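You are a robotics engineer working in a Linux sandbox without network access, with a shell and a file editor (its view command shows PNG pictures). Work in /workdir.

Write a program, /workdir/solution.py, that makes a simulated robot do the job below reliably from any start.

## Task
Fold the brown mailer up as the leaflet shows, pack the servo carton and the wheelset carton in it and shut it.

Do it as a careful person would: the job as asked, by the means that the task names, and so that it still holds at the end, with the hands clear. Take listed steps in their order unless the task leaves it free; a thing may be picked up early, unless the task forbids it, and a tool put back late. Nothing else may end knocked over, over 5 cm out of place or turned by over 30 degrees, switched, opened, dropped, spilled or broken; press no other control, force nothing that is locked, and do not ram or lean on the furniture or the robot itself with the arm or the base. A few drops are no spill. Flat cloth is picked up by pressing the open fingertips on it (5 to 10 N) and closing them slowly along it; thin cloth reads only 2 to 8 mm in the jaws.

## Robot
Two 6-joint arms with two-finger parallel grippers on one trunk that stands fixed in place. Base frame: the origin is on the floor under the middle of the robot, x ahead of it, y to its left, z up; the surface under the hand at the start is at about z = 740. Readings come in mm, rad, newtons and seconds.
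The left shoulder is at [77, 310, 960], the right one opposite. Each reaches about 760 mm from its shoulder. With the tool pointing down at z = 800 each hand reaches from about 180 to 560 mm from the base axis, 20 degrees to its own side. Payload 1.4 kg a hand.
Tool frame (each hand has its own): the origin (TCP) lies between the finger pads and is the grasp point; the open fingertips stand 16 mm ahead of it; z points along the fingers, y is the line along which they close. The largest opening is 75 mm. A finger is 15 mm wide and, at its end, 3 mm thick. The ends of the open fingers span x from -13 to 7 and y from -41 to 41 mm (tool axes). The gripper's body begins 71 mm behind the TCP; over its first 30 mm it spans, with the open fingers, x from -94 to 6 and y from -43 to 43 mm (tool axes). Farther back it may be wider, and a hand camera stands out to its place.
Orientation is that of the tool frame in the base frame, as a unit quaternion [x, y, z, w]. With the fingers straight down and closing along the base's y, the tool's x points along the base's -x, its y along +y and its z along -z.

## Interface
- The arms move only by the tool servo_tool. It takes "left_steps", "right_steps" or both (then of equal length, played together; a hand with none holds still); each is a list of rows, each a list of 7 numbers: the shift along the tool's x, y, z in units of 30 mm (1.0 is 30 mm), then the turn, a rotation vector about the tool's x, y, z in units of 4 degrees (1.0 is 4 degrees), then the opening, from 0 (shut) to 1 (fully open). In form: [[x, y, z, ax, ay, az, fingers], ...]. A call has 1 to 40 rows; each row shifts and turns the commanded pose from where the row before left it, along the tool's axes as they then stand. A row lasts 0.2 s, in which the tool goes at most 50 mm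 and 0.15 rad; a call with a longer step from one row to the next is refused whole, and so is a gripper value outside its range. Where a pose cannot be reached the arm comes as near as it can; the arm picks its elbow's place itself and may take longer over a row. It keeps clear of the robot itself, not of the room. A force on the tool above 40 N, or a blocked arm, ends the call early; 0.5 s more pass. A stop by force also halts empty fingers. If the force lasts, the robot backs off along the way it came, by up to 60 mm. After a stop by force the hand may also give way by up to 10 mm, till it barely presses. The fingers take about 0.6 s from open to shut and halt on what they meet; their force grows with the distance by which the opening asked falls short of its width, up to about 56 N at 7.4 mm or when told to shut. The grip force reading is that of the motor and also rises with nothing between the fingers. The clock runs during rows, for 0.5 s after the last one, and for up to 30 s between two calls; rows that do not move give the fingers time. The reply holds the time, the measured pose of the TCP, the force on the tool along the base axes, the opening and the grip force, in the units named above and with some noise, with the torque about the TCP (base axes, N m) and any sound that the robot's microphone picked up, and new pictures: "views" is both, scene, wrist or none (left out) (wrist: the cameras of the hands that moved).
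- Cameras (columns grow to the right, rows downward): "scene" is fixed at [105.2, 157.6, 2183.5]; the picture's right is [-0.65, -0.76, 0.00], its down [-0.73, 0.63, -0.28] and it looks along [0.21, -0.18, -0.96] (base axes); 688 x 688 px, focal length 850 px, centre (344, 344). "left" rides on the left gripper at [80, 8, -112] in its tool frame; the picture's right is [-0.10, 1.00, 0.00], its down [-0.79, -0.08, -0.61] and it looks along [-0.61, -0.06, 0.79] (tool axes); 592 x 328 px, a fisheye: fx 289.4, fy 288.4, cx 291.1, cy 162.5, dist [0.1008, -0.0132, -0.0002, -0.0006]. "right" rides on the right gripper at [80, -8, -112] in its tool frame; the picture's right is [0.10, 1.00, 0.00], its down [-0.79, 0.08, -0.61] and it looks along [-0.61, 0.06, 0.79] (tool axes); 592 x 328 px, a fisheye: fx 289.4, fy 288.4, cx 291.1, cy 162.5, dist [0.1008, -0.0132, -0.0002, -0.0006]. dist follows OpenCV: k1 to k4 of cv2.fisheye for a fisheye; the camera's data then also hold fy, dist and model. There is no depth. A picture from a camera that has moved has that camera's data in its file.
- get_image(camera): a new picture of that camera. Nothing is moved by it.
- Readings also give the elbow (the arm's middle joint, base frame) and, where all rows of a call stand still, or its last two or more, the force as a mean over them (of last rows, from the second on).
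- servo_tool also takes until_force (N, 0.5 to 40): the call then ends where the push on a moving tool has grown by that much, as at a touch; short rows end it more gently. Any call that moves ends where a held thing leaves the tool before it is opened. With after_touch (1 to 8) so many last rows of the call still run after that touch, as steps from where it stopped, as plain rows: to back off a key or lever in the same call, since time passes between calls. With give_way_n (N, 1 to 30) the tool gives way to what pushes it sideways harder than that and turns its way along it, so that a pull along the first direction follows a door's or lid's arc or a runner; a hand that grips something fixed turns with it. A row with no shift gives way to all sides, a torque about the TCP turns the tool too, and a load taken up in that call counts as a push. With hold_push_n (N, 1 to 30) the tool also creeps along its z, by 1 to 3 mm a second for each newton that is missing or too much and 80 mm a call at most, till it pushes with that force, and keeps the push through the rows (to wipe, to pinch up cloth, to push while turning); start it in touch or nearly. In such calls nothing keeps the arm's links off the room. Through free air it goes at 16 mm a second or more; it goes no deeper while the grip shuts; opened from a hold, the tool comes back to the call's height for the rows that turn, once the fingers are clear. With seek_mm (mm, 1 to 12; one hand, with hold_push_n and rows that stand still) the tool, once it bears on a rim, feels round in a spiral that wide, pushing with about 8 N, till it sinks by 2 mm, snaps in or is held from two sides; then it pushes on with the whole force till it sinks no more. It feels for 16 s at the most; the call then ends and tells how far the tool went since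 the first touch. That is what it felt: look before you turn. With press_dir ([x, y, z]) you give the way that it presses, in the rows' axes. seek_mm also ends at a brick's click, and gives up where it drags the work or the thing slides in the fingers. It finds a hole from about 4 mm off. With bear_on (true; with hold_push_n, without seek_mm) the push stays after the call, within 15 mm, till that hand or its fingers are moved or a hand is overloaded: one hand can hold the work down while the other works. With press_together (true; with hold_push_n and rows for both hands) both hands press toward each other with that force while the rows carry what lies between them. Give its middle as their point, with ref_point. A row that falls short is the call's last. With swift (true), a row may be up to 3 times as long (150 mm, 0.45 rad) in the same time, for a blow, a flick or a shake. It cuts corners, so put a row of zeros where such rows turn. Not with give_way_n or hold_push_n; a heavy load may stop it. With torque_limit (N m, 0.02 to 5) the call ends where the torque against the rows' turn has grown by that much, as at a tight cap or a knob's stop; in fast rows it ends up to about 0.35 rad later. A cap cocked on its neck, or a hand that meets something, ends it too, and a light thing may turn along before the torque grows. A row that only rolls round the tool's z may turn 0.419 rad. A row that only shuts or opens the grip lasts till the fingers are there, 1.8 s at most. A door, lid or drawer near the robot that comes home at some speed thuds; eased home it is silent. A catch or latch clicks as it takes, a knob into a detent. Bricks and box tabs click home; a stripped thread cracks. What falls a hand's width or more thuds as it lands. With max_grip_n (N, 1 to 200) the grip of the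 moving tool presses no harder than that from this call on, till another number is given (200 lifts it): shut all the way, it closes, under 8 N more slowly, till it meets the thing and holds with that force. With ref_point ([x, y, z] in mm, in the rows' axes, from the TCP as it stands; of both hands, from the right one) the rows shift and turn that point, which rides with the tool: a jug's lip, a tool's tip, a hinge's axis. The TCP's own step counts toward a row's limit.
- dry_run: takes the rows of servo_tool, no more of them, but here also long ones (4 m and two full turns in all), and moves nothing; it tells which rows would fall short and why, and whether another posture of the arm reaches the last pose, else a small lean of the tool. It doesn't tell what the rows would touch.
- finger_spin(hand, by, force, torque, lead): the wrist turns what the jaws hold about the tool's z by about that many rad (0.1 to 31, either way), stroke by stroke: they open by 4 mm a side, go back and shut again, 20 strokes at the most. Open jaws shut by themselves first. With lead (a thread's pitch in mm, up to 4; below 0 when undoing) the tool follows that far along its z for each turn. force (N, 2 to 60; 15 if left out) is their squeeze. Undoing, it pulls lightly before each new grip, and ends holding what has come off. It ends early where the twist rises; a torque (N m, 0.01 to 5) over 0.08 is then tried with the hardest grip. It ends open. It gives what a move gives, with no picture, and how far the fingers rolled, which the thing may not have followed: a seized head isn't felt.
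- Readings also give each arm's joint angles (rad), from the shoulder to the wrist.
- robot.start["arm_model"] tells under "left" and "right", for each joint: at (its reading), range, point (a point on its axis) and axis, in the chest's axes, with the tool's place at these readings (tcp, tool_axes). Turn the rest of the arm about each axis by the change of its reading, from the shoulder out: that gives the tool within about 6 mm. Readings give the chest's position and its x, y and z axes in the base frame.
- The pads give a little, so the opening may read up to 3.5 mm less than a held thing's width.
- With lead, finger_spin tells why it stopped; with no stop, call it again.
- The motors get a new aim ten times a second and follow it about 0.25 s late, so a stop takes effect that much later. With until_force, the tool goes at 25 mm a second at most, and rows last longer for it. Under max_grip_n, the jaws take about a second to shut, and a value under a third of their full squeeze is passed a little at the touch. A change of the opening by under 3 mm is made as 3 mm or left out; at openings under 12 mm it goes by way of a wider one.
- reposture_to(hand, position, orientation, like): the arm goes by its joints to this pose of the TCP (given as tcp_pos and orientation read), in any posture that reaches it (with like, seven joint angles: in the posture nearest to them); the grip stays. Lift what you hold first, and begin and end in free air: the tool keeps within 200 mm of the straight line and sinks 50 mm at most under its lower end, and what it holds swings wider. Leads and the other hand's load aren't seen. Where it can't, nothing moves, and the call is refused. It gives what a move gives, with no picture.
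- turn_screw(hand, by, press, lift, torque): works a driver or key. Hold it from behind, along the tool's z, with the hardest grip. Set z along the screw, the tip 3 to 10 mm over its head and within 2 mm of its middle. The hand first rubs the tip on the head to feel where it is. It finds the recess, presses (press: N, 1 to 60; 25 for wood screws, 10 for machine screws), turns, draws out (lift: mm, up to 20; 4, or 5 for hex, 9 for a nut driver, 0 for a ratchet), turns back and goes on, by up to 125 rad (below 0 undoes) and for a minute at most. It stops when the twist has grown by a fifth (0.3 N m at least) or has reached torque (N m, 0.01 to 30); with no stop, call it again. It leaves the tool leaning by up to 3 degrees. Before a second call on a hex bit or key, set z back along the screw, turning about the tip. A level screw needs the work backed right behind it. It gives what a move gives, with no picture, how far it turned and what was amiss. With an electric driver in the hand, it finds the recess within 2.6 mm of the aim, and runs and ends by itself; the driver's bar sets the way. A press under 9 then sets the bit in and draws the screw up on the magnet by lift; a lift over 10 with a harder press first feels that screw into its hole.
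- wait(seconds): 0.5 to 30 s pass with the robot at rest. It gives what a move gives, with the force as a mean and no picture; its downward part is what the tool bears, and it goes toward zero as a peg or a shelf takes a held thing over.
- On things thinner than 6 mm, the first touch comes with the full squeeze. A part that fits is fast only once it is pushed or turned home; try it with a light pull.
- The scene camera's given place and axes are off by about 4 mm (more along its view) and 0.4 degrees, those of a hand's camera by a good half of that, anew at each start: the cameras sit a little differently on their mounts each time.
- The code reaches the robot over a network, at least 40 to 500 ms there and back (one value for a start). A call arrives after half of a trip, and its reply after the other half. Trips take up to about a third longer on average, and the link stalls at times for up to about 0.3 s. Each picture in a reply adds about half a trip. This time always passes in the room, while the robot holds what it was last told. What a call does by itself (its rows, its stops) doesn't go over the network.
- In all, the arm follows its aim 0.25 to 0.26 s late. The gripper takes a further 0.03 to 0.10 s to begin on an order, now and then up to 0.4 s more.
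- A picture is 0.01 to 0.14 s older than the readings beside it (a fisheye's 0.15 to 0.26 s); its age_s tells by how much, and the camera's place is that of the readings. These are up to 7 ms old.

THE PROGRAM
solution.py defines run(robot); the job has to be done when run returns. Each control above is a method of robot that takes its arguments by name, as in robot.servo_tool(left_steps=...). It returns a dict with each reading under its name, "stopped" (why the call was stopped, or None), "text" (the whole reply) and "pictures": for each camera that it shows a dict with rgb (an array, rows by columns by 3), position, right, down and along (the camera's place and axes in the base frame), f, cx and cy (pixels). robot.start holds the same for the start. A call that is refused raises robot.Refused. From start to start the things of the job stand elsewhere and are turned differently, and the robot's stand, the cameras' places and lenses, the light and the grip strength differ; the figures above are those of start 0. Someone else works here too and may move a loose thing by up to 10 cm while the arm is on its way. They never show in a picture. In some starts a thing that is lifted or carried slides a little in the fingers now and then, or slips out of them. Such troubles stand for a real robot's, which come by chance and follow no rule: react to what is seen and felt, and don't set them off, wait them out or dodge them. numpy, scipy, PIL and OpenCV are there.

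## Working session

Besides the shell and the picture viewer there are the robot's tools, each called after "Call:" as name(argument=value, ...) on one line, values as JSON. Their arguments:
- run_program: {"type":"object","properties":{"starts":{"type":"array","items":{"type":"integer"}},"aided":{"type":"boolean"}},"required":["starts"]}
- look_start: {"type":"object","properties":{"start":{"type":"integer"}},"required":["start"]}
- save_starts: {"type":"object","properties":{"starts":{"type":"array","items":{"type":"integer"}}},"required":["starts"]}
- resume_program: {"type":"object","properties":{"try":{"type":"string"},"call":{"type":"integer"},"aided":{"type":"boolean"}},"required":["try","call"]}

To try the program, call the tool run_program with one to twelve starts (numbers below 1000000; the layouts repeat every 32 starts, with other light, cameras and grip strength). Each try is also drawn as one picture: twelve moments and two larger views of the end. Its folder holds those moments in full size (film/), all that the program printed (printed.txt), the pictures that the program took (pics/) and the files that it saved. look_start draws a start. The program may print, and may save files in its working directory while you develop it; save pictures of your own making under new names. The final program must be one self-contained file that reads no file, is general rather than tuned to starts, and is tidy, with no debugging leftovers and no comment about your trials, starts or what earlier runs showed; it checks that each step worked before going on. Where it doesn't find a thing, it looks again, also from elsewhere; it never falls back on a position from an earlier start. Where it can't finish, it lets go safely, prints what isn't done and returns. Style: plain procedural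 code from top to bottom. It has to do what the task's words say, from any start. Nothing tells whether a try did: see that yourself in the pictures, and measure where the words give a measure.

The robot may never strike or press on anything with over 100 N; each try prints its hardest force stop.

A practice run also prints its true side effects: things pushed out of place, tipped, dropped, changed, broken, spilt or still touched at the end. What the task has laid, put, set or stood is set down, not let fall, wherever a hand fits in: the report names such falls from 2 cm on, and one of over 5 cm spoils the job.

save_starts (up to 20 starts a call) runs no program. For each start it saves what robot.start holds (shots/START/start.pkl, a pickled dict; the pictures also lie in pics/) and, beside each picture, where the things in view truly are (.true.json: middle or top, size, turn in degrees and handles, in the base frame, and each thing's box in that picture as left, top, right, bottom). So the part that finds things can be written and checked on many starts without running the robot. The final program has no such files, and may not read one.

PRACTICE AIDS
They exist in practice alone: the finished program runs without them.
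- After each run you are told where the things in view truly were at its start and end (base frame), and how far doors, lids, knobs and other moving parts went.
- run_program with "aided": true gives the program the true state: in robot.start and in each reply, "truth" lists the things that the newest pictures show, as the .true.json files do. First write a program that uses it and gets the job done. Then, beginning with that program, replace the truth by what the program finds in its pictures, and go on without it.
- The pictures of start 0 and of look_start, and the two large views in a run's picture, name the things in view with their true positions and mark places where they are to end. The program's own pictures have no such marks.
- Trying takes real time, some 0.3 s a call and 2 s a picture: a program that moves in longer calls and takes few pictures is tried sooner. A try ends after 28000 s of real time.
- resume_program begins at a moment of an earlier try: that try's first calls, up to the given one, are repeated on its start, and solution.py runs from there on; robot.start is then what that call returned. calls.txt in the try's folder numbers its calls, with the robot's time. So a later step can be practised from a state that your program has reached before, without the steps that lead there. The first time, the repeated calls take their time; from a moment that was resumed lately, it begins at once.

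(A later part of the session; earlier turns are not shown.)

```bash
cd /workdir && cat steps.py
```

```text
from sight import *

CARD = 3.0


class Stop(Exception):
    """The job cannot go on."""


def note(tag, hand=None, finger=0):
    rb = STATE['robot']
    miss = STATE.pop('miss', 0)
    more = (hand[0], where(hand, finger), 'f', __import__('dev').force(hand)) if hand else ()
    say(rb.n, round(STATE['reply']['t']), tag, *more, *(('MISS', miss) if miss > .5 else ()))


# ---------------------------------------------------------------- the mailer's frame

def at(hand, ahead, out, up):
    """A place in the mailer's frame; out runs to the hand's own side."""
    origin, axes = frame(STATE['pose'])
    return origin + axes @ vec(ahead, SIDE[hand] * out, up)


def way(hand, place, angles, grip=0.0, finger=0, push=(0, 0, 0)):
    """A waypoint for the outer (1) or inner (-1) fingertip, or for their middle (0).

    The tool is leant to its camera's side, tilted outward, and twisted so that the camera swings outward."""
    (tilt, lean, twist), s = angles, SIDE[hand]
    R = rz(STATE['pose'][2] - s * twist) @ rx(-s * tilt) @ ry(-lean) @ DOWN
    return at(hand, *place) - R[:, 1] * s * finger * 37.5 * grip, R, grip, at(hand, *push) - at(hand, 0, 0, 0)


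def where(hand, finger=0):
    """A fingertip's place as (ahead, out, up)."""
    origin, axes = frame(STATE['pose'])
    p, R = true_pose(hand, joints(hand))
    p = p + R[:, 1] * SIDE[hand] * finger * STATE['reply'][hand + '_width'] / 2
    return axes.T @ (p - origin) * vec(1, SIDE[hand], 1)


def on_arc(hand, crease, degrees, radius, angles, across=0, along=0, grip=0.0, finger=0, off=4):
    """A waypoint behind a panel that stands at an angle, pushing across it and along it toward its crease."""
    point, flat, up = np.array(crease, float)
    c, s = np.cos(np.radians(degrees)), np.sin(np.radians(degrees))
    radial, normal = c * flat + s * up, c * up - s * flat
    return way(hand, point + radius * radial - off * normal, angles, grip, finger, across * normal - along * radial)


def polar(hand, crease, finger=0):
    """A fingertip's angle about a crease and its distance from it."""
    point, flat, up = np.array(crease, float)
    d = where(hand, finger) - point
    return np.degrees(np.arctan2(d @ up, d @ flat)), np.hypot(d @ up, d @ flat)


def expect(folds, spread=0):
    """Notes the angles that creases should have now, and how far they may be off."""
    STATE['folds'].update(folds)
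    STATE['loose'] = {name: s for name, s in {**STATE['loose'], **dict.fromkeys(folds, spread)}.items() if s}


def look(*failures):
    """Finds the mailer again; tells whether it is folded as expected rather than in one of these other ways."""
    view, = snap('scene')
    cases = [(STATE['folds'], STATE['loose'])]
    cases += [({**STATE['folds'], **failure}, {**STATE['loose'], **dict.fromkeys(failure, 12)}) for failure in failures]
    fits = [fit_mailer(view, STATE['pose'], *case) for case in cases]
    if min(fit['wrong'] for fit in fits) > 120:
        for k, (folds, loose) in enumerate(cases):
            rough = search_mailer(view, folds, STATE['pose'][2] + np.arange(-48, 49, 4))
            starts = [rough] + [STATE['pose'] + change for change in ((10, 0, 0), (-10, 0, 0), (0, 10, 4), (0, -10, -4))]
            fits[k] = min([fit_mailer(view, start, folds, loose) for start in starts] + [fits[k]], key=lambda fit: fit['cost'] + fit['wrong'])
    best = int(np.argmin([fit['cost'] + fit['wrong'] + 120 * (k > 0) for k, fit in enumerate(fits)]))
    STATE.update(pose=fits[best]['pose'], folds=fits[best]['folds'], loose=cases[best][1], wrong=fits[best]['wrong'])
    say(STATE['robot'].n, 'look', STATE['pose'], 'err', STATE['pose'] - STATE['robot'].pose(), 'wrong', STATE['wrong'], [round(f['cost'] + f['wrong'] - fits[0]['cost'] - fits[0]['wrong']) for f in fits[1:]], ' '.join('%s=%.0f' % (''.join(w[0] for w in n.split()), STATE['folds'][n]) for n in STATE['loose']), '|', STATE['robot'].angles())
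    return best == 0


def park(*hands):
    play({hand: swing(hand, vec(280, 430 * SIDE[hand], 930), DOWN, 1) for hand in hands})
    for hand in hands:
        regain(hand)


def aside(hand):
    move(hand, way(hand, (-70, 200, 130), (30, 15, 20)), speed=250)
    regain(hand)


def release(*hands):
    """Ends the hands' pushes where their fingertips have got to, and lifts them."""
    for hand in hands:
        ARM[hand].update(goal=joints(hand), trim=np.zeros(6))
    play({hand: trace(hand, [goal(hand), (goal(hand)[0] + [0, 0, 40], goal(hand)[1])]) for hand in hands})


# ---------------------------------------------------------------- getting ready

def survey():
    """Finds the flat blank; pictures of it from several postures give the arms' true geometry."""
    for attempt in range(4):
        view, = snap('scene')
        STATE.update(edge=find_table_edge(view), views=[])
        pose = STATE['pose'] = fit_mailer(view, search_mailer(view, {}, range(0, 360, 4)), {}, {})['pose']
        add_view('scene', view['picture'], pose)
        for hand, s in SIDE.items():
            for yaw, head, tilt, distance in ((-40, 0, 0, 260), (-130, -40, 25, 230), (-20, -130, 35, 220), (60, -40, 30, 230), (-70, 30, 35, 240)):
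                R = rz(head * s) @ ry(-tilt) @ rz((yaw - head) * s) @ DOWN
                p = vec(min(pose[0] + 20, 430), pose[1] + 20 * s, TABLE + distance - 130 + 15 * attempt) + R @ vec(-30, 0, 0)
                reply = play({hand: swing(hand, p, R)}, rest=2, views='wrist')
                add_view(hand, reply['pictures'][hand], pose)
            park(hand)
        look()
        cameras = [view['name'] for view in STATE['views']]
        if np.abs(STATE['pose'] - pose).max() < 3 and 'scene' in cameras and all(cameras.count(hand) >= 3 for hand in SIDE):
            STATE['pose'] = calibrate(pose)
            say('cal', STATE['pose'], STATE['edge'], [round(float(v['misfit']), 1) for v in STATE['views']])
            return
    raise Stop('the flat mailer was not found')


def drag(target):
    """Slides the flat blank toward a pose under a fingertip of each hand."""
    start, down = STATE['pose'], vec(0, 0, -5)
    angle = wrap(target[2] - start[2])
    angle = np.clip(1.4 * angle + np.clip(3 * angle, -9, 9), -60, 60)
    axes = {hand: rz(-50 * s) @ ry(-30) @ DOWN for hand, s in SIDE.items()}
    spots = {hand: [vec(*(start + (target - start) * k)[:2], TABLE + 4) + rz(angle * (k - .5)) @ vec(-10, 85 * s, 0)
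                    for k in np.linspace(0, 1, 6)] for hand, s in SIDE.items()}
    if min(tip(hand)[2] for hand in SIDE) > TABLE + 100:
        play({hand: swing(hand, spots[hand][0] + [0, 0, 60], axes[hand], 0) for hand in SIDE}, rest=0)
        if look() and np.abs(STATE['pose'] - start).max() > 8:
            return
    play({hand: trace(hand, [(spots[hand][0] + [0, 0, 18], axes[hand])]) for hand in SIDE}, rest=0)
    play({hand: trace(hand, [(spots[hand][0], axes[hand])], 40) for hand in SIDE}, rest=0)
    play({hand: trace(hand, [(spots[hand][0], axes[hand], 0, down)]) for hand in SIDE}, rest=0)
    shift = {hand: tip(hand) - spots[hand][0] for hand in SIDE}
    rows = int(max(np.linalg.norm(spots[hand][1] - spots[hand][0]) for hand in SIDE) / 14) + 1
    paths = {hand: [] for hand in SIDE}
    for hand in SIDE:
        for a, b in zip(spots[hand], spots[hand][1:]):
            pull = 3 * (b - a) / (np.linalg.norm(b - a) + .5)
            paths[hand] += [(solve_joints(hand, a + (b - a) * k / rows, axes[hand], ARM[hand]['goal'])[0], 0, down + pull)
                            for k in range(1, rows + 1)]
    play(paths)
    for _ in range(2):
        short = {hand: (spots[hand][-1] + shift[hand] - tip(hand)) * [1, 1, 0] for hand in SIDE}
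        if max(np.linalg.norm(v) for v in short.values()) < 4:
            break
        play({hand: trace(hand, [(goal(hand)[0] + np.clip(short[hand], -20, 20), axes[hand], 0, ARM[hand]['push'])], 60)
              for hand in SIDE})
    release(*SIDE)
    STATE['pose'] = vec(*target[:2], start[2] + angle * .6)
    look()


def lay_out(hand):
    """Brings the blank before the robot, with its front wall toward this hand."""
    target = vec(388, 40 * SIDE[hand], -74 * SIDE[hand])
    for _ in range(8):
        drag(target)
        if abs(wrap(STATE['pose'][2] - target[2])) < 6 and np.linalg.norm((STATE['pose'] - target)[:2]) < 18:
            play({hand: trace(hand, [(goal(hand)[0] + [0, 60 * s, 50], goal(hand)[1])]) for hand, s in SIDE.items()})
            return
    raise Stop('the flat mailer could not be slid into reach')


# ---------------------------------------------------------------- front and back wall

def hold(hand, ahead, out, angles, grip, newtons):
    """Pins the card to the table with the fingertips; spread, they also keep it from turning."""
    move(hand, way(hand, (ahead, out, 22), angles, grip), rest=0)
    move(hand, way(hand, (ahead, out, 4), angles, grip), speed=40, rest=0)
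    move(hand, way(hand, (ahead, out, 4), angles, grip, push=(0, 0, -newtons)), speed=80)
    note('hold', hand)


def peel(hand, crease, radius, twist, preload, stages):
    """Lifts a flat edge by the friction of one pad, far enough to leave it raised; tells whether the pad held."""
    point, flat, up = np.array(crease, float)
    grip, edge = .4, point + radius * flat
    move(hand, way(hand, edge + 8 * flat + 16 * up, (12, 0, twist), grip, 1), rest=0)
    move(hand, way(hand, edge + 8 * flat - 3 * up, (12, 0, twist), grip, 1, -5 * up), speed=30)
    low = where(hand, 1)[2] * up
    move(hand, way(hand, edge - flat + low - up, (12, 0, twist), grip, 1, -2 * flat - 5 * up),
         way(hand, edge - flat + low - 2 * up, (12, 0, twist), grip, 1, -preload * flat - 5 * up), speed=40)
    note('edge', hand, 1)
    crease, held = (point + low, flat, up), []
    for stage in stages:
        move(hand, *[on_arc(hand, crease, a, radius - 2, (max(min(12 + a, 22) - a, -14), 0, twist), min(a / 8, 1.2), preload, grip, 1, 0)
                     for a in stage], speed=100, rest=0)
        held.append(polar(hand, crease, 1)[1] > radius - 25)
        note('peel %d polar %.0f %.0f' % (stage[-1], *polar(hand, crease, 1)), hand, 1)
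        if not held[-1]:
            break
    a = stage[-1]
    move(hand, *[on_arc(hand, crease, a - d, radius + r, (max(22 - a + d, -14), 0, twist), 0, 0, grip, 1, 0)
                 for d, r in ((3, 0), (10, 8), (16, 28))])
    return held[0]


def raise_front_half(hand):
    """Peels the front edge up while the other hand pins the back wall, which leaves both creases a little bent."""
    other, pin = OTHER[hand], (25, 8, 90)
    for _ in range(4):
        play({other: swing(other, *way(other, (80, -26, 70), pin)[:3]),
              hand: swing(hand, *way(hand, (-128, 26, 70), (12, 0, -90), .4, 1)[:3])}, rest=0)
        hold(other, 80, -26, pin, 0, 14)
        look()
        if peel(hand, ((54, 26, 0), (-1, 0, 0), (0, 0, 1)), 173, -90, 8, ((2, 5, 10, 16, 22, 28), (33, 38, 43))):
            expect({'back wall': 8}, 4)
            return
        release(other)
        look()
    raise Stop('the front wall could not be lifted off the table')


def fold_front_wall(hand):
    """Gets a fingertip under the front wall and bends it far enough over to stay upright."""
    other, pin, low = OTHER[hand], (35, 10, 90), (53, 3, -98)
    crease = (-54, 26, 1.5), (-1, 0, 0), (0, 0, 1)
    for _ in range(3):
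        if STATE['folds'].get('front wall', 0) < 25:
            raise_front_half(hand)
        move(hand, way(hand, (-145, 26, 30), low), way(hand, (-135, 26, 4), low), rest=0)
        move(hand, way(hand, (-108, 26, 4), low), speed=60)
        note('under', hand)
        release(other)
        move(other, way(other, (10, -26, 50), pin))
        hold(other, 0, -26, pin, 0, 14)
        move(hand, *[on_arc(hand, crease, a, max(45, 58 - a / 5), (min(53, 75 - a / 3.2), 3, -98), 4 + 2 * (a > 140), 1)
                     for a in (25, 40, 55, 70, 85, 100, 115, 130, 146)], speed=70)
        note('push polar %.0f %.0f' % polar(hand, crease), hand)
        STATE['robot'].wait(seconds=8)
        move(hand, *[on_arc(hand, crease, a, 48, (35, 0, -90)) for a in (120, 100, 70)], way(hand, (-150, 26, 90), (35, 0, -90)))
        expect({'front wall': 81}, 4)
        if look({'front wall': 10}, {'front wall': 45}):
            return
        release(other)
    raise Stop('the front wall does not stay up')


def fold_back_wall(hand):
    """Pins the far side flap with the other hand and bends the back wall over by its lid."""
    other, pin, low = OTHER[hand], (0, 39, 9), (52, 10, 74)
    crease = (54, -32, 1.5), (1, 0, 0), (0, 0, 1)
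    for attempt in range(3):
        move(other, way(other, (-110, 120, 100), (15, 20, -45), .75), way(other, (-22, 197, 70), pin, .65), rest=0)
        hold(other, -22, 197, pin, .65, 14)
        if not attempt:
            release(hand)
            move(hand, way(hand, (150, -32, 90), (35, 10, 85)), speed=200, rest=0)
        move(hand, way(hand, (305, -32, 70), low), speed=200, rest=0)
        look()
        move(hand, way(hand, (300, -32, 5), low), way(hand, (250, -32, 5), low), speed=80)
        note('under', hand)
        move(hand, *[on_arc(hand, crease, a, np.interp(a, (60, 130), (192, 150)),
                            low + np.clip((a - 70) / 70, 0, 1) * vec(-14, 0, 14), 1.3 + (a > 140))
                     for a in (10, 25, 40, 55, 70, 85, 100, 115, 130, 140, 148)])
        note('push polar %.0f %.0f' % polar(hand, crease), hand)
        STATE['robot'].wait(seconds=8)
        move(hand, *[on_arc(hand, crease, a, 152, (45, 10, 80)) for a in (130, 110, 90, 70)])
        release(other)
        move(other, way(other, (-90, 150, 110), (10, 15, -45), .5), speed=200, rest=0)
        park(hand)
        expect({'back wall': 78}, 8)
        expect({'lid': 4})
        if look({'back wall': 8}, {'back wall': 40}):
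            return
    raise Stop('the back wall does not stay up')


# ---------------------------------------------------------------- holding the box

def on_front_wall(hand, out, twist, lean, up=46, grip=0.0, push=0, wall=None):
    """A waypoint that takes the front wall by its faces."""
    slant = 90 - (wall or STATE['folds']['front wall'])
    return way(hand, (-53.5 - up * np.tan(np.radians(slant)), out, up), (-slant * np.sign(twist), lean, twist), grip, 0, (0, 0, -push))


def pinch(hand, *hold):
    """Takes the standing front wall."""
    STATE['hold'] = hold
    for _ in range(4):
        move(hand, on_front_wall(hand, *hold, 95, .6), speed=200, rest=0)
        move(hand, on_front_wall(hand, *hold, 46, .6), rest=0)
        settle(hand)
        width = move(hand, on_front_wall(hand, *hold), rest=5, max_grip_n=30)[hand + '_width']
        note('pinched %.1f' % width, hand)
        if 1 < width < 5:
            return
        unpinch(hand)
        aside(hand)
        look()
    raise Stop('the front wall could not be gripped')


def unpinch(hand):
    ARM[hand].update(goal=joints(hand), trim=np.zeros(6))
    move(hand, (*goal(hand), 0), (*goal(hand), .5), rest=2)
    move(hand, on_front_wall(hand, *STATE['hold'], 100, .5), rest=0)
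< truncated lines 303-306 >
...wall."""
    start, path = STATE['pose'], []
    for k in np.linspace(0, 1, 5)[1:]:
        STATE['pose'] = start + k * (target - start)
        path.append(on_front_wall(hand, *STATE['hold']))
    move(hand, *path, speed=90)
    settle(hand)


def take_hold(hand, out=48, target=None):
    """Grips the front wall, slides the mailer to a pose if asked, and bears down with the wall upright."""
    move(hand, way(hand, (-60, 170, 120), (20, 20, 30), .6), speed=200, rest=0)
    pinch(hand, out, 90, 31)
    if target is not None:
        carry(hand, target)
    STATE['pose'] = STATE['pose'] - [*(frame(STATE['pose'])[1][:2, 0] * .2 * (90 - STATE['folds']['front wall'])), 0]
    move(hand, on_front_wall(hand, out, 90, 31, push=8, wall=90))
    expect({'front wall': 90})
    look()


def let_go(hand):
    move(hand, on_front_wall(hand, *STATE['hold']))
    unpinch(hand)
    aside(hand)
    if not STATE['latched']:
        expect({'front wall': 82})
    look()


def turn_square(hand):
    """Turns the mailer till its front wall faces the robot, and leaves the other hand holding it."""
    other, s = OTHER[hand], SIDE[hand]
    expect({'front wall': 82})
    pinch(hand, 0, -90, 0)
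    carry(hand, vec(410, 50 * s, -22 * s))
    unpinch(hand)
    park(hand)
    look()
    for _ in range(3):
        play({other: swing(other, *way(other, (-60, 170, 120), (20, 20, 30), .6)[:3])}, rest=0)
        take_hold(other, 24, WORK)
        if np.abs((STATE['pose'] - WORK) / [15, 15, 5]).max() < 1:
            return
        let_go(other)
    raise Stop('the mailer could not be turned square')


WORK = vec(420, 0, 0)


# ---------------------------------------------------------------- ears and side walls

def swing_flap(hand, crease, radius, first, last, top, off, exit, seconds):
    """Comes in behind a standing flap from the side and pushes it round its upright crease."""
    angles = {a: np.add(first, a / 145 * np.subtract(last, first)) for a in range(0, top + 1, 20)}
    move(hand, on_arc(hand, crease, 0, radius + 60, first, off=off), speed=160, rest=0)
    move(hand, on_arc(hand, crease, 0, radius + 2, first, off=off), rest=0)
    move(hand, *[on_arc(hand, crease, a, radius, angles[a], 2, off=6) for a in range(20, top + 1, 20)], speed=60, rest=5 * seconds)
    note('flap polar %.0f %.0f' % polar(hand, crease), hand)
    move(hand, *[on_arc(hand, crease, a, radius, angles[a], off=6) for a in range(top - 20, 50, -40)], way(hand, exit, angles[60]))


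def nudge_back_wall(hand):
    """Pushes the lid from behind, at its wing, till the back wall stands upright again."""
    angles = (58, 12, -3)
    inside, outside = (((54, out, 1.5), (1, 0, 0), (0, 0, 1)) for out in (117, 170))
    move(hand, on_arc(hand, outside, 48, 123, angles), on_arc(hand, inside, 48, 123, angles), speed=160, rest=0)
    move(hand, *[on_arc(hand, inside, a, 123, angles, .5) for a in (65, 80, 98)], speed=80)
    note('nudged', hand)
    move(hand, on_arc(hand, inside, 78, 123, angles), speed=30, rest=0)
    move(hand, on_arc(hand, outside, 74, 123, angles))
    expect({'back wall': 80}, 6)


def fold_ears(hand):
    """Swings both ears of the hand's side in."""
    front, back = hand + ' front ear', hand + ' back ear'
    swing_flap(hand, ((-54, 85, 22), (0, 1, 0), (1, 0, 0)), 38, (48, 11, -16), (48, 11, -16), 140, 18, (-32, 170, 40), 2)
    expect({front: 80})
    for _ in range(3):
        if STATE['folds']['back wall'] < 72:
            nudge_back_wall(hand)
        slope = np.tan(np.radians(90 - STATE['folds']['back wall']))
        swing_flap(hand, ((54 + 22 * slope, 85, 22), (0, 1, 0), (-1, 0, 0)), 33, (50, -8, 0), (60, -2, -38), 140, 14 + 35 * slope, (35, 170, 40), 2)
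        nudge_back_wall(hand)
        aside(hand)
        expect({back: 78})
        if look({back: 0}):
            return
    raise Stop(f'the {back} does not stay in')


def straddle(hand, outer, inner, lean, push):
    """A waypoint with the outer and the inner fingertip at two places (out, up) in the middle of the side wall."""
    d = vec(*outer) - inner
    return way(hand, (0, *outer), (np.degrees(np.arctan2(-d[1], d[0])), lean, 0), np.linalg.norm(d) / 75, 1, (0, -push, 0))


def roll_side(hand, flat):
    """Stands the outer wall up and rolls the inner wall over the ears; tells whether the fingers then hold both."""
    crease, low = ((0, 88, 1.5), (0, 1, 0), (0, 0, 1)), (53, 10, 0)
    if flat:
        move(hand, way(hand, (0, 235, 50), (12, 0, 0), .4, 1), speed=200, rest=0)
        peel(hand, ((0, 88, 0), (0, 1, 0), (0, 0, 1)), 136, 0, 5.5, ((2, 5, 10, 16, 22, 28),))
    move(hand, way(hand, (0, 250, 25), low), way(hand, (0, 240, 5), low), rest=0)
    move(hand, way(hand, (0, 200, 5), low), speed=80)
    note('under', hand)
    move(hand, *[on_arc(hand, crease, a, 105 if flat else 55, low, 1.5) for a in (15, 30, 45, 60, 75, 88)], speed=90)
    note('up polar %.0f %.0f' % polar(hand, crease), hand)
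    stages = [((103, 60), (70, 114), 15, 2), ((92, 52), (50, 102), 24, 3), ((91, 56), (37, 72), 33, 3), ((91, 38), (45, 38), 33, 3),
              ((91, 20), (62, 20), 33, 2)]
    move(hand, *[straddle(hand, *stage) for stage in stages[0 if flat else 1:]], speed=50, max_grip_n=200)
    note('rolled', hand, 1)
    width = move(hand, way(hand, (27, 83, 12), (0, 38, 0), .3), way(hand, (27, 84, 10), (0, 38, 0), 0),
                 speed=40, rest=8, max_grip_n=10)[hand + '_width']
    note('squeezed %.1f' % width, hand)
    return 7 < width < 30


def press_home(hand):
    """Tips the squeezing hand till its palm bears on the wall's top, and presses till the tabs click."""
    ARM[hand]['bearing'] = vec(3, 0, -75)
    for newtons in (8, 16, 22, 27, 31, 34):
        move(hand, way(hand, (27, 84, 12), (0, 51, 0), 0, 0, (0, 0, -newtons)), speed=40, rest=3)
        note('palm %d w %.1f lean %.1f' % (newtons, STATE['reply'][hand + '_width'], np.degrees(np.arccos(-true_pose(hand, joints(hand))[1][2, 2]))), hand)
        if 'click' in str(STATE['heard']) and newtons > 20:
            break
    move(hand, way(hand, (27, 84, 13), (0, 50, 0)), rest=0)
    ARM[hand]['bearing'] = TIP


def fold_side(hand):
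    """Folds the side wall of the hand's side and locks its tabs in the base."""
    walls, flat = [hand + ' outer wall', hand + ' wall top', hand + ' inner wall'], True
    for _ in range(4):
        STATE['heard'] = []
        if roll_side(hand, flat):
            press_home(hand)
        move(hand, way(hand, (27, 84, 14), (0, 42, 0), .4), rest=2)
        move(hand, way(hand, (0, 85, 95), (0, 33, 0), .4), rest=0)
        aside(hand)
        expect(dict.fromkeys(walls + [hand + ' front ear', hand + ' back ear'], 90))
        expect({'back wall': 85}, 4)
        if look(dict(zip(walls, (0, 10, 5))), dict(zip(walls, (55, 45, 60)))) and 'click' in str(STATE['heard']):
            STATE['latched'] = True
            return
        flat = STATE['folds'][walls[0]] < 25
        if flat:
            fold_ears(hand)
    raise Stop(f'the {hand} side wall does not lock')


# ---------------------------------------------------------------- cartons

def locate(name):
    """Looks for a carton from above and, failing that, from both hands in several places."""
    for spot in (None, (280, 430), (300, 250), (420, 300), (200, 330)):
        if spot:
            play({hand: swing(hand, vec(spot[0], spot[1] * s, 1020), DOWN, 1) for hand, s in SIDE.items()}, rest=2)
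        found = find_carton(name, snap('scene')) or find_carton(name, snap(*SIDE))
        if found:
            return found
    raise Stop(f'the {name} is nowhere to be seen')


def over_carton(hand, pose, lean, height):
    """A waypoint across a carton's width, of the two the one that suits the arm better."""
    def strain(R):
        q, miss = solve_joints(hand, p, R)
        return miss + abs(q[5]) + abs(q[3])

    p = vec(pose[0], pose[1], TABLE + height)
    return p, min((rz(pose[2] + half) @ ry(-lean) @ DOWN for half in (0, 180)), key=strain)


def take(name, lean, found=None):
    """Grips a carton where a close look shows it; gives the hand and the carton's size as it lies."""
    for _ in range(6):
        pose, size = found or locate(name)
        hand = 'left' if pose[1] > 0 else 'right'
        p, R = over_carton(hand, pose, lean, size[2] - 12)
        play({hand: swing(hand, p + [0, 0, 50] - 25 * R[:, 2] + 25 * R[:, 0] * [1, 1, 0], R, 1)}, rest=2)
        found = find_carton(name, snap(hand))
        note('hover %s %s' % (pose, found and found[0]))
        if not found:
            park(hand)
        elif np.linalg.norm((found[0] - pose)[:2]) < 25 and abs(wrap(found[0][2] - pose[2], 180)) < 20:
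            p, R = vec(*found[0][:2], p[2]), rz(wrap(found[0][2] - pose[2], 180)) @ R
            move(hand, (p + [0, 0, 30], R), (p, R), speed=100, rest=0)
            settle(hand, within=2, tries=1)
            width = move(hand, (p, R, 0), rest=6, max_grip_n=10)[hand + '_width']
            note('took %.1f %.1f' % (width, STATE['reply'][hand + '_grip_force']))
            if abs(width - size[1] + 1) < 5:
                return hand, size
            move(hand, (p, R, 1), (p + [0, 0, 90], R), rest=0)
            park(hand)
            found = None
    raise Stop(f'the {name} could not be gripped')


def put_down(hand, size, p, R):
    """Lowers the carton to its place and lets go; tells whether it was still in the hand."""
    move(hand, (p + [0, 0, 12], R), speed=100, rest=0)
    width = move(hand, (p - [0, 0, 2], R), speed=30)[hand + '_width']
    note('put %.1f' % width, hand)
    move(hand, (p - [0, 0, 2], R, (size[1] + 9) / 75), rest=2)
    move(hand, (p + [0, 0, 95], R), speed=100, rest=0)
    return width > size[1] - 6


def set_aside(name):
    """Takes a carton out of the way of the blank's flaps; gives how it then lies."""
    for _ in range(4):
        hand, size = take(name, 20)
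        (p, R), spot = goal(hand), vec(400, 400 * SIDE[hand], 0)
        there, axes = over_carton(hand, spot, 20, size[2] - 12)
        move(hand, (p + [0, 0, 25], R), speed=60, rest=0)
        move(hand, (there + [0, 0, 25], axes), rest=0)
        done = put_down(hand, size, there, axes)
        park(hand)
        if done:
            return spot, size
    raise Stop(f'the {name} keeps slipping out of the fingers')


def is_packed(name):
    origin, axes = frame(STATE['pose'])
    middles = [(patch.mean(0) - origin[:2]) @ axes[:2, :2] for patch in carton_patches(snap('scene')[0], name)]
    say('packed', middles)
    return any(abs(ahead) < 45 and abs(out) < 70 for ahead, out in middles)


def pack(name, found):
    """Lays a carton into its half of the box."""
    for _ in range(4):
        hand, size = take(name, 32, found)
        p, R = goal(hand)
        move(hand, (p + [0, 0, 25], R), speed=60)
        look()
        there, axes = way(hand, (3, 27, CARD + size[2] - 12), (0, 32, 0))[:2]
        move(hand, (at(hand, 0, 230, 35), axes), (at(hand, 0, 150, 95), axes), (there + [0, 0, 85], axes), rest=0)
        settle(hand, within=2, tries=1)
        put_down(hand, size, there, axes)
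        aside(hand)
        park(hand)
        look()
        if is_packed(name):
            return
        found = None
    raise Stop(f'the {name} is not in the box')


# ---------------------------------------------------------------- lid

def fold_wing(hand):
    """Bends the lid's wing far enough over to stay square."""
    wing = hand + ' lid wing'
    for _ in range(3):
        ahead = 54 + 102 * np.tan(np.radians(90 - STATE['folds']['back wall'])) - 2
        swing_flap(hand, ((ahead, 77, 102), (0, 1, 0), (-1, 0, 0)), 35, (55, -3, 0), (60, -2, -38), 160, 24, (20, 180, 110), 5)
        aside(hand)
        expect({wing: 85})
        expect({'lid': 3}, 6)
        if look({wing: 0}):
            return
    raise Stop(f'the {wing} does not stay in')


def on_lid(lid, radius, tuck=None, off=3):
    """A place (ahead, up) on the lid's outer face, or on the tuck flap's."""
    def along(degrees):
        return vec(-np.sin(np.radians(degrees)), np.cos(np.radians(degrees)))

    if tuck is None:
        return vec(54, 66.5) + radius * along(lid) + off * along(lid - 90)
    return vec(54, 66.5) + 104.5 * along(lid) + radius * along(lid + tuck) + off * along(lid + tuck - 90)


def fork(hand, rear, front, down=0):
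    """A waypoint with the fingertips at two places (ahead, up), one behind the other."""
    d = rear - front
    return way(hand, (rear[0], 0, rear[1]), (np.degrees(np.arctan2(-d[1], d[0])), 15, 90), np.linalg.norm(d) / 75, 1, (0, 0, -down))


def behind_lid(hand, lid, radius, off=4, newtons=0):
    """A waypoint with the shut fingertips on the lid's outer face."""
    ahead, up = on_lid(lid, radius, off=off)
    push = -newtons * vec(np.cos(np.radians(lid)), 0, np.sin(np.radians(lid)))
    return way(hand, (ahead, 0, up), (5 - lid / 18, 38 - lid / 4, 90), 0, 0, push)


def shut_lid(hand):
    play({hand: swing(hand, *way(hand, (85, 170, 160), (5, 38, 90))[:3])}, rest=0)
    move(hand, behind_lid(hand, 0, 95, 32), rest=0)
    for part in ((0, 15), (28,), (40,), (55, 70), (86,)):
        move(hand, *[behind_lid(hand, a, 95 - a / 3.5, 4, a / 35) for a in part], speed=60)
        note('lid %d %s' % (part[-1], STATE['robot'].pose()), hand)
    for lid, tuck in ((86, 0), (82, 35), (76, 65), (66, 85), (54, 100), (50, 118), (62, 114)):
        move(hand, fork(hand, on_lid(lid, 68), on_lid(lid, 37, tuck), 4), speed=50, max_grip_n=200)
        note('fork %d %d w %.0f %s' % (lid, tuck, STATE['reply'][hand + '_width'], STATE['robot'].pose()), hand, 1)
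    for lid in (74, 86):
        move(hand, fork(hand, on_lid(lid, 68), vec(-58, 76), 4), speed=50)
        note('down %d' % lid, hand, 1)
    move(hand, behind_lid(hand, 90, 95, 15), behind_lid(hand, 90, 95, 3, 8), speed=50, rest=10)
    note('pressed', hand)
    move(hand, behind_lid(hand, 90, 95, 3), behind_lid(hand, 90, 95, 80), speed=50)
    note('shut', hand)


# ---------------------------------------------------------------- the job

def job():
    STATE['latched'] = False
    park(*SIDE)
    survey()
    lying = {name: set_aside(name) for name in CARTONS}
    look()
    first = 'left' if STATE['pose'][2] < 0 else 'right'
    second = OTHER[first]
    lay_out(first)
    fold_front_wall(first)
    fold_back_wall(second)
    turn_square(first)
    play({first: swing(first, *way(first, (-70, 200, 110), (48, 11, -16))[:3])}, rest=0)
    fold_ears(first)
    let_go(second)
    take_hold(first)
    fold_ears(second)
    fold_side(second)
    let_go(first)
    take_hold(second)
    fold_side(first)
    let_go(second)
    park(*SIDE)
    for name in CARTONS:
        pack(name, lying[name])
    STATE['robot'].watch = 'both'
    for hand in SIDE:
        play({hand: swing(hand, *way(hand, (-70, 200, 130), (30, 15, 20))[:3]) for hand in SIDE}, rest=0)
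        take_hold(OTHER[hand])
        fold_wing(hand)
        let_go(OTHER[hand])
    park(*SIDE)
    look()
    shut_lid('right')
    park('right')
```

```bash
cd /workdir && cat sight.py && cat solution.py dev.py
```

```text
from core import *
from scipy.optimize import least_squares

# ---------------------------------------------------------------- finding things

CARTONS = {'servo carton': vec(72, 44, 20), 'wheelset carton': vec(80, 38, 19)}


def snap(*names):
    """New pictures, each with its camera's true pose and its colours less the table's."""
    return [as_view(name, STATE['robot'].get_image(camera=name)['pictures'][name]) for name in names]


def as_view(name, picture):
    camera = scene_camera(picture) if name == 'scene' else true_camera(name, joints(name))
    tones = np.dstack(colours(picture))
    X, Y = np.mgrid[340:700:8, -460:460:8]
    uv = project(picture, camera, np.dstack([X, Y, X * 0 + TABLE]).reshape(-1, 3)).astype(int)
    uv = uv[((uv >= 0) & (uv < tones.shape[1::-1])).all(1)]
    samples = np.vstack([tones[uv[:, 1], uv[:, 0]], tones[0, :1]])
    samples = samples[samples[:, 2] >= np.median(samples[:, 2]) - .7]
    table = np.median(samples[samples[:, 0] <= np.percentile(samples[:, 0], 50)], 0)
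    return dict(picture=picture, camera=camera, tones=tones - table.astype('f4'))


def top_view(view, step):
    """A view's tones on the table's plane; rows run along x from 100, columns along y from -700."""
    X, Y = np.mgrid[100:860:step, -700:700:step]
    uv = project(view['picture'], view['camera'], np.dstack([X, Y, X * 0 + TABLE])).astype('f4')
    return cv2.remap(view['tones'], uv[..., 0], uv[..., 1], cv2.INTER_LINEAR, borderValue=(9, 9, 9)).transpose(2, 0, 1)


def on_table(view, points):
    """Where the camera's rays through these points meet the table."""
    eye = view['camera'][0]
    return eye[:2] + (points - eye)[..., :2] * (eye[2] - TABLE) / np.maximum(eye[2] - points[..., 2:], 10)


def find_table_edge(view):
    """The x of the table's near edge."""
    red, blue, light = top_view(view, 2)[:, :150, 150:550]
    table = (np.abs(red) < .07) & (np.abs(blue) < .1) & (np.abs(light + .3) < .55)
    return 100 + 2 * (np.argmax((table[6:] & table[4:-2] & ~table[1:-5] & ~table[:-6]).sum(1)) + 3.0)


def carton_patches(view, name):
    """Outlines, on the table's plane, of the patches that have a carton's colour."""
    red, blue, light = top_view(view, 1.5)
    mask = (blue - red > .2) & (blue > .08) if name == 'servo carton' else (blue + 1.2 * red < -.16) & (blue < -.2)
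    mask = cv2.morphologyEx(mask.astype('u1'), cv2.MORPH_CLOSE, np.ones((7, 7)))
    mask = cv2.morphologyEx(mask, cv2.MORPH_OPEN, np.ones((3, 3)))
    outlines = [np.float32(c[:, 0, ::-1] * 1.5 + [100, -700]) for c in cv2.findContours(mask, cv2.RETR_EXTERNAL, cv2.CHAIN_APPROX_NONE)[0]]
    return [outline for outline in outlines if 300 < cv2.contourArea(outline) < 12000]


def find_carton(name, views):
    """A carton's pose and its size as it lies, from the view that shows it best, or None."""
    rays = np.transpose(arc(0, 0, 1, 0, 345, 24))
    corners = np.array([(x, y, z) for x in (-.5, .5) for y in (-.5, .5) for z in (0, 1)])
    best = (2.5, None)
    for view in views:
        for outline in carton_patches(view, name):
            box = cv2.boxPoints(cv2.minAreaRect(outline))
            long = max(np.diff(box[:3], axis=0), key=np.linalg.norm)
            for doubt, order in ((0, [0, 1, 2]), (1, [0, 2, 1]), (1.5, [1, 2, 0])):
                size = CARTONS[name][order]

                def misfit(pose):
                    origin, axes = frame(pose)
                    return (on_table(view, origin + corners * size @ axes.T) @ rays).max(0) - (outline @ rays).max(0)

                for spin in (0, 60, 120):
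                    fit = least_squares(misfit, [*box.mean(0), np.degrees(np.arctan2(long[1], long[0])) + spin], max_nfev=12)
                    error = doubt + fit.fun.std() + max(abs(fit.fun.mean() - 1) - 2, 0)
                    if error < best[0]:
                        best = error, (fit.x, size); STATE['mean']=fit.fun.mean()
    STATE['carton_fit'] = best[0]
    return best[1]


def card_map(view, centre):
    """For each square millimetre round a place: 1 where the view shows card, -1 where table, 0 where anything else."""
    X, Y = np.mgrid[-380:380, -380:380] + np.reshape(centre, (2, 1, 1))
    uv = project(view['picture'], view['camera'], np.dstack([X, Y, X * 0 + TABLE])).astype('f4')
    red, blue, light = cv2.remap(view['tones'], uv[..., 0], uv[..., 1], cv2.INTER_LINEAR, borderValue=(9, 9, 9)).transpose(2, 0, 1)
    known = (np.abs(blue + .9 * red) < .085 + .35 * np.clip(red, 0, 1)) & (np.abs(red - .2) < .3) & (light > -1.3)
    known &= X > STATE['edge'] + 3
    return np.float32(np.clip((red - .12) / .08, -1, 1) * known)


def silhouette(view, centre, pose, folds):
    """The mailer's shape on that map."""
    origin, axes = frame(pose)
    mask = np.zeros((760, 760), 'u1')
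    for name, (R, t) in fold_up(folds).items():
        spots = on_table(view, SLABS[name] @ (axes @ R).T + origin + axes @ t) - centre + 380
        cv2.fillConvexPoly(mask, cv2.convexHull(np.int32(spots[:, ::-1] * 16)), 1, shift=4)
    return mask


def search_mailer(view, folds, angles):
    """The mailer's rough pose, wherever it lies."""
    centre = vec(430, -30)
    cards = np.pad(cv2.resize(card_map(view, centre), (152, 152), interpolation=cv2.INTER_AREA), 52)
    best = (-np.inf, None)
    for angle in angles:
        shape = cv2.resize(np.float32(silhouette(view, centre, (*centre, angle), folds)), (152, 152), interpolation=cv2.INTER_AREA)
        pattern = 2 * shape - cv2.dilate(shape, np.ones((7, 7)))
        _, score, _, (column, row) = cv2.minMaxLoc(cv2.matchTemplate(cards, pattern, cv2.TM_CCORR))
        if score > best[0]:
            best = score, vec(*(centre + 5 * vec(row - 52, column - 52)), wrap(angle))
    return best[1]


def fit_mailer(view, pose, folds, loose):
    """The pose and the loose creases' angles that explain a view best, with their cost and the area left unexplained."""
    centre = np.round(pose[:2])
    cards = card_map(view, centre)
    start = np.r_[pose, [folds.get(name, 0) for name in loose]]
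    spread = np.r_[8, 8, 4, list(loose.values())]

    def cost(x):
        mask = silhouette(view, centre, x[:3], {**folds, **dict(zip(loose, x[3:]))})
        return 25 * (((x - start) / spread) ** 2).sum() - cv2.mean(cards, mask)[0] * cv2.countNonZero(mask)

    x, least = start, cost(start)
    for step in np.geomspace(1.6, .04, 9):
        for _ in range(6):
            before = x
            for change in [*np.diag(spread * step), None]:
                change = x - before if change is None else change
                for trial in (x + change, x - change):
                    value = cost(trial)
                    if value < least - 1e-6:
                        x, least = trial, value
                        break
            if x is before:
                break
    folds = {**folds, **dict(zip(loose, x[3:]))}
    mask = silhouette(view, centre, x[:3], folds)
    near = cv2.dilate(mask, np.ones((61, 61)))
    wrong = np.uint8(np.where(mask, cards < -.5, near & (cards > .5)))
    STATE['dbg'] = cards, mask
    return dict(pose=x[:3], folds=folds, cost=least, wrong=cv2.countNonZero(cv2.erode(wrong, np.ones((5, 5)))))
import sys; sys.path.insert(0,'/workdir')
from steps import *
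from dev import Rec
def run(robot):
    robot=Rec(robot) if hasattr(robot,'dry_run') else robot
    set_up(robot)
    try: job()
    except Stop as e: say('STOP',e)
import pickle, os, json, time, copy, cv2, numpy as np
np.set_printoptions(precision=1,suppress=True,linewidth=220)
_f=None
def say(*a):
    global _f
    if _f is None: _f=open('notes.txt','w')
    print(*[round(float(x),1) if isinstance(x,(float,np.floating)) else x for x in a],file=_f,flush=True)
def pack(r):
    r=dict(r)
    if r.get('pictures'): r['pictures']={k:{**p,'rgb':cv2.imencode('.png',p['rgb'])[1]} for k,p in r['pictures'].items()}
    return r
def unpack(r):
    r=dict(r)
    if r.get('pictures'): r['pictures']={k:{**p,'rgb':cv2.imdecode(p['rgb'],1)} for k,p in r['pictures'].items()}
    return r
def load(run):
    L=[]
    with open(f'/workdir/runs/{run}/log.pkl','rb') as f:
        while True:
            try: L.append(pickle.load(f))
            except EOFError: return L
class Rec:
    """Logs every reply; on a resumed try, serves the first replies from the earlier try's log."""
    def __init__(s,robot,run=None,call=0):
        s.r=robot; s.Refused=getattr(robot,'Refused',Exception); s.n=0; s.truth={}; s.watch=False; s.seen={}
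        s.cache=load(run)[:call+1] if run and (robot is None or robot.start['t']>0) else []
        s.f=open('log.pkl','wb')
        s.start=unpack(s.cache[0][2]) if s.cache else robot.start
        s.note('start',{},s.start)
    def note(s,name,kw,r):
        pickle.dump((name,kw,pack(r)),s.f); s.f.flush()
        s.last=r
        if r.get('pictures'): s.fresh=set()
        for x in r.get('truth') or []:
            s.truth[x['name'].replace('brown mailer ','')]=x
            if r.get('pictures'): s.fresh.add(x['name'].replace('brown mailer ',''))
    def __getattr__(s,name):
        def call(**kw):
            s.n+=1
            if s.watch and name=='servo_tool' and any(not any(v[-1][:6]) for k,v in kw.items() if 'steps' in k): kw['views']=s.watch if isinstance(s.watch,str) else 'scene'
            if s.n<len(s.cache):
                if s.cache[s.n][0]!=name: say('!! cache mismatch',s.n,name)
                elif any(np.shape(kw[k])!=np.shape(s.cache[s.n][1].get(k)) or np.abs(np.array(kw[k])-s.cache[s.n][1][k]).max()>.02 for k in kw if 'steps' in k): say('!! cache differs',s.n)
                r=unpack(s.cache[s.n][2])
            else: r=getattr(s.r,name)(**kw)
            s.note(name,kw,r)
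            if s.watch and r.get('pictures'):
                f=s.folds(); ch={n:f[n] for n in f if abs(f[n]-s.seen.get(n,f[n]))>1.0}
                s.seen={**f,**s.seen,**ch}
                if ch: say(s.n,'~',' '.join(f"{''.join(w[0] for w in n.split()).upper()}={v:.0f}" for n,v in ch.items()))
            if r.get('stopped'): say('!! stopped',s.n,r['stopped'][:110])
            known=[l for l in r.get('text','').split('\n') if l and not l.startswith(('t:','left_','right_','chest','left joints','right joints','truth','stops so far','taken')) and 'stopped in row' not in l]
            if known and known!=['taken']: say('   >>',s.n,known)
            return r
        return call
    def angles(s):
        ab=lambda n:''.join(w[0] for w in n.split()).upper() if ' ' in n else n
        return ' '.join(f"{ab(n)}={x['now']:.1f}" for n,x in sorted(s.truth.items()) if 'now' in x and n in s.fresh and abs(x['now'])>1.5)
    def pose(s):
        m=s.truth['brown mailer']; return np.array([*m['centre'][:2],(m['yaw']+270)%360-180])
    def folds(s):
        return {n:x['now'] for n,x in s.truth.items() if 'now' in x}
def force(hand):
    """Tip force (mailer frame) from the joints' deflection, less friction; the wrist counts most."""
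    import core
    arm=core.ARM[hand]; q=np.array(core.STATE['reply'][hand+'_joint angles'])[core.JOINTS]
    p,R,axes,points=core.nominal_pose(hand,q,True); J=np.cross(axes,p+R@core.TIP-points)/1000
    tau=(arm['aim']-q-arm['sense']*core.FRICTION)*core.STIFFNESS; w=1/(core.FRICTION*core.STIFFNESS)
    F=np.linalg.lstsq(J*w[:,None],tau*w,rcond=None)[0]
    return core.frame(core.STATE['pose'])[1].T@F*np.array([1,core.SIDE[hand],1])
```

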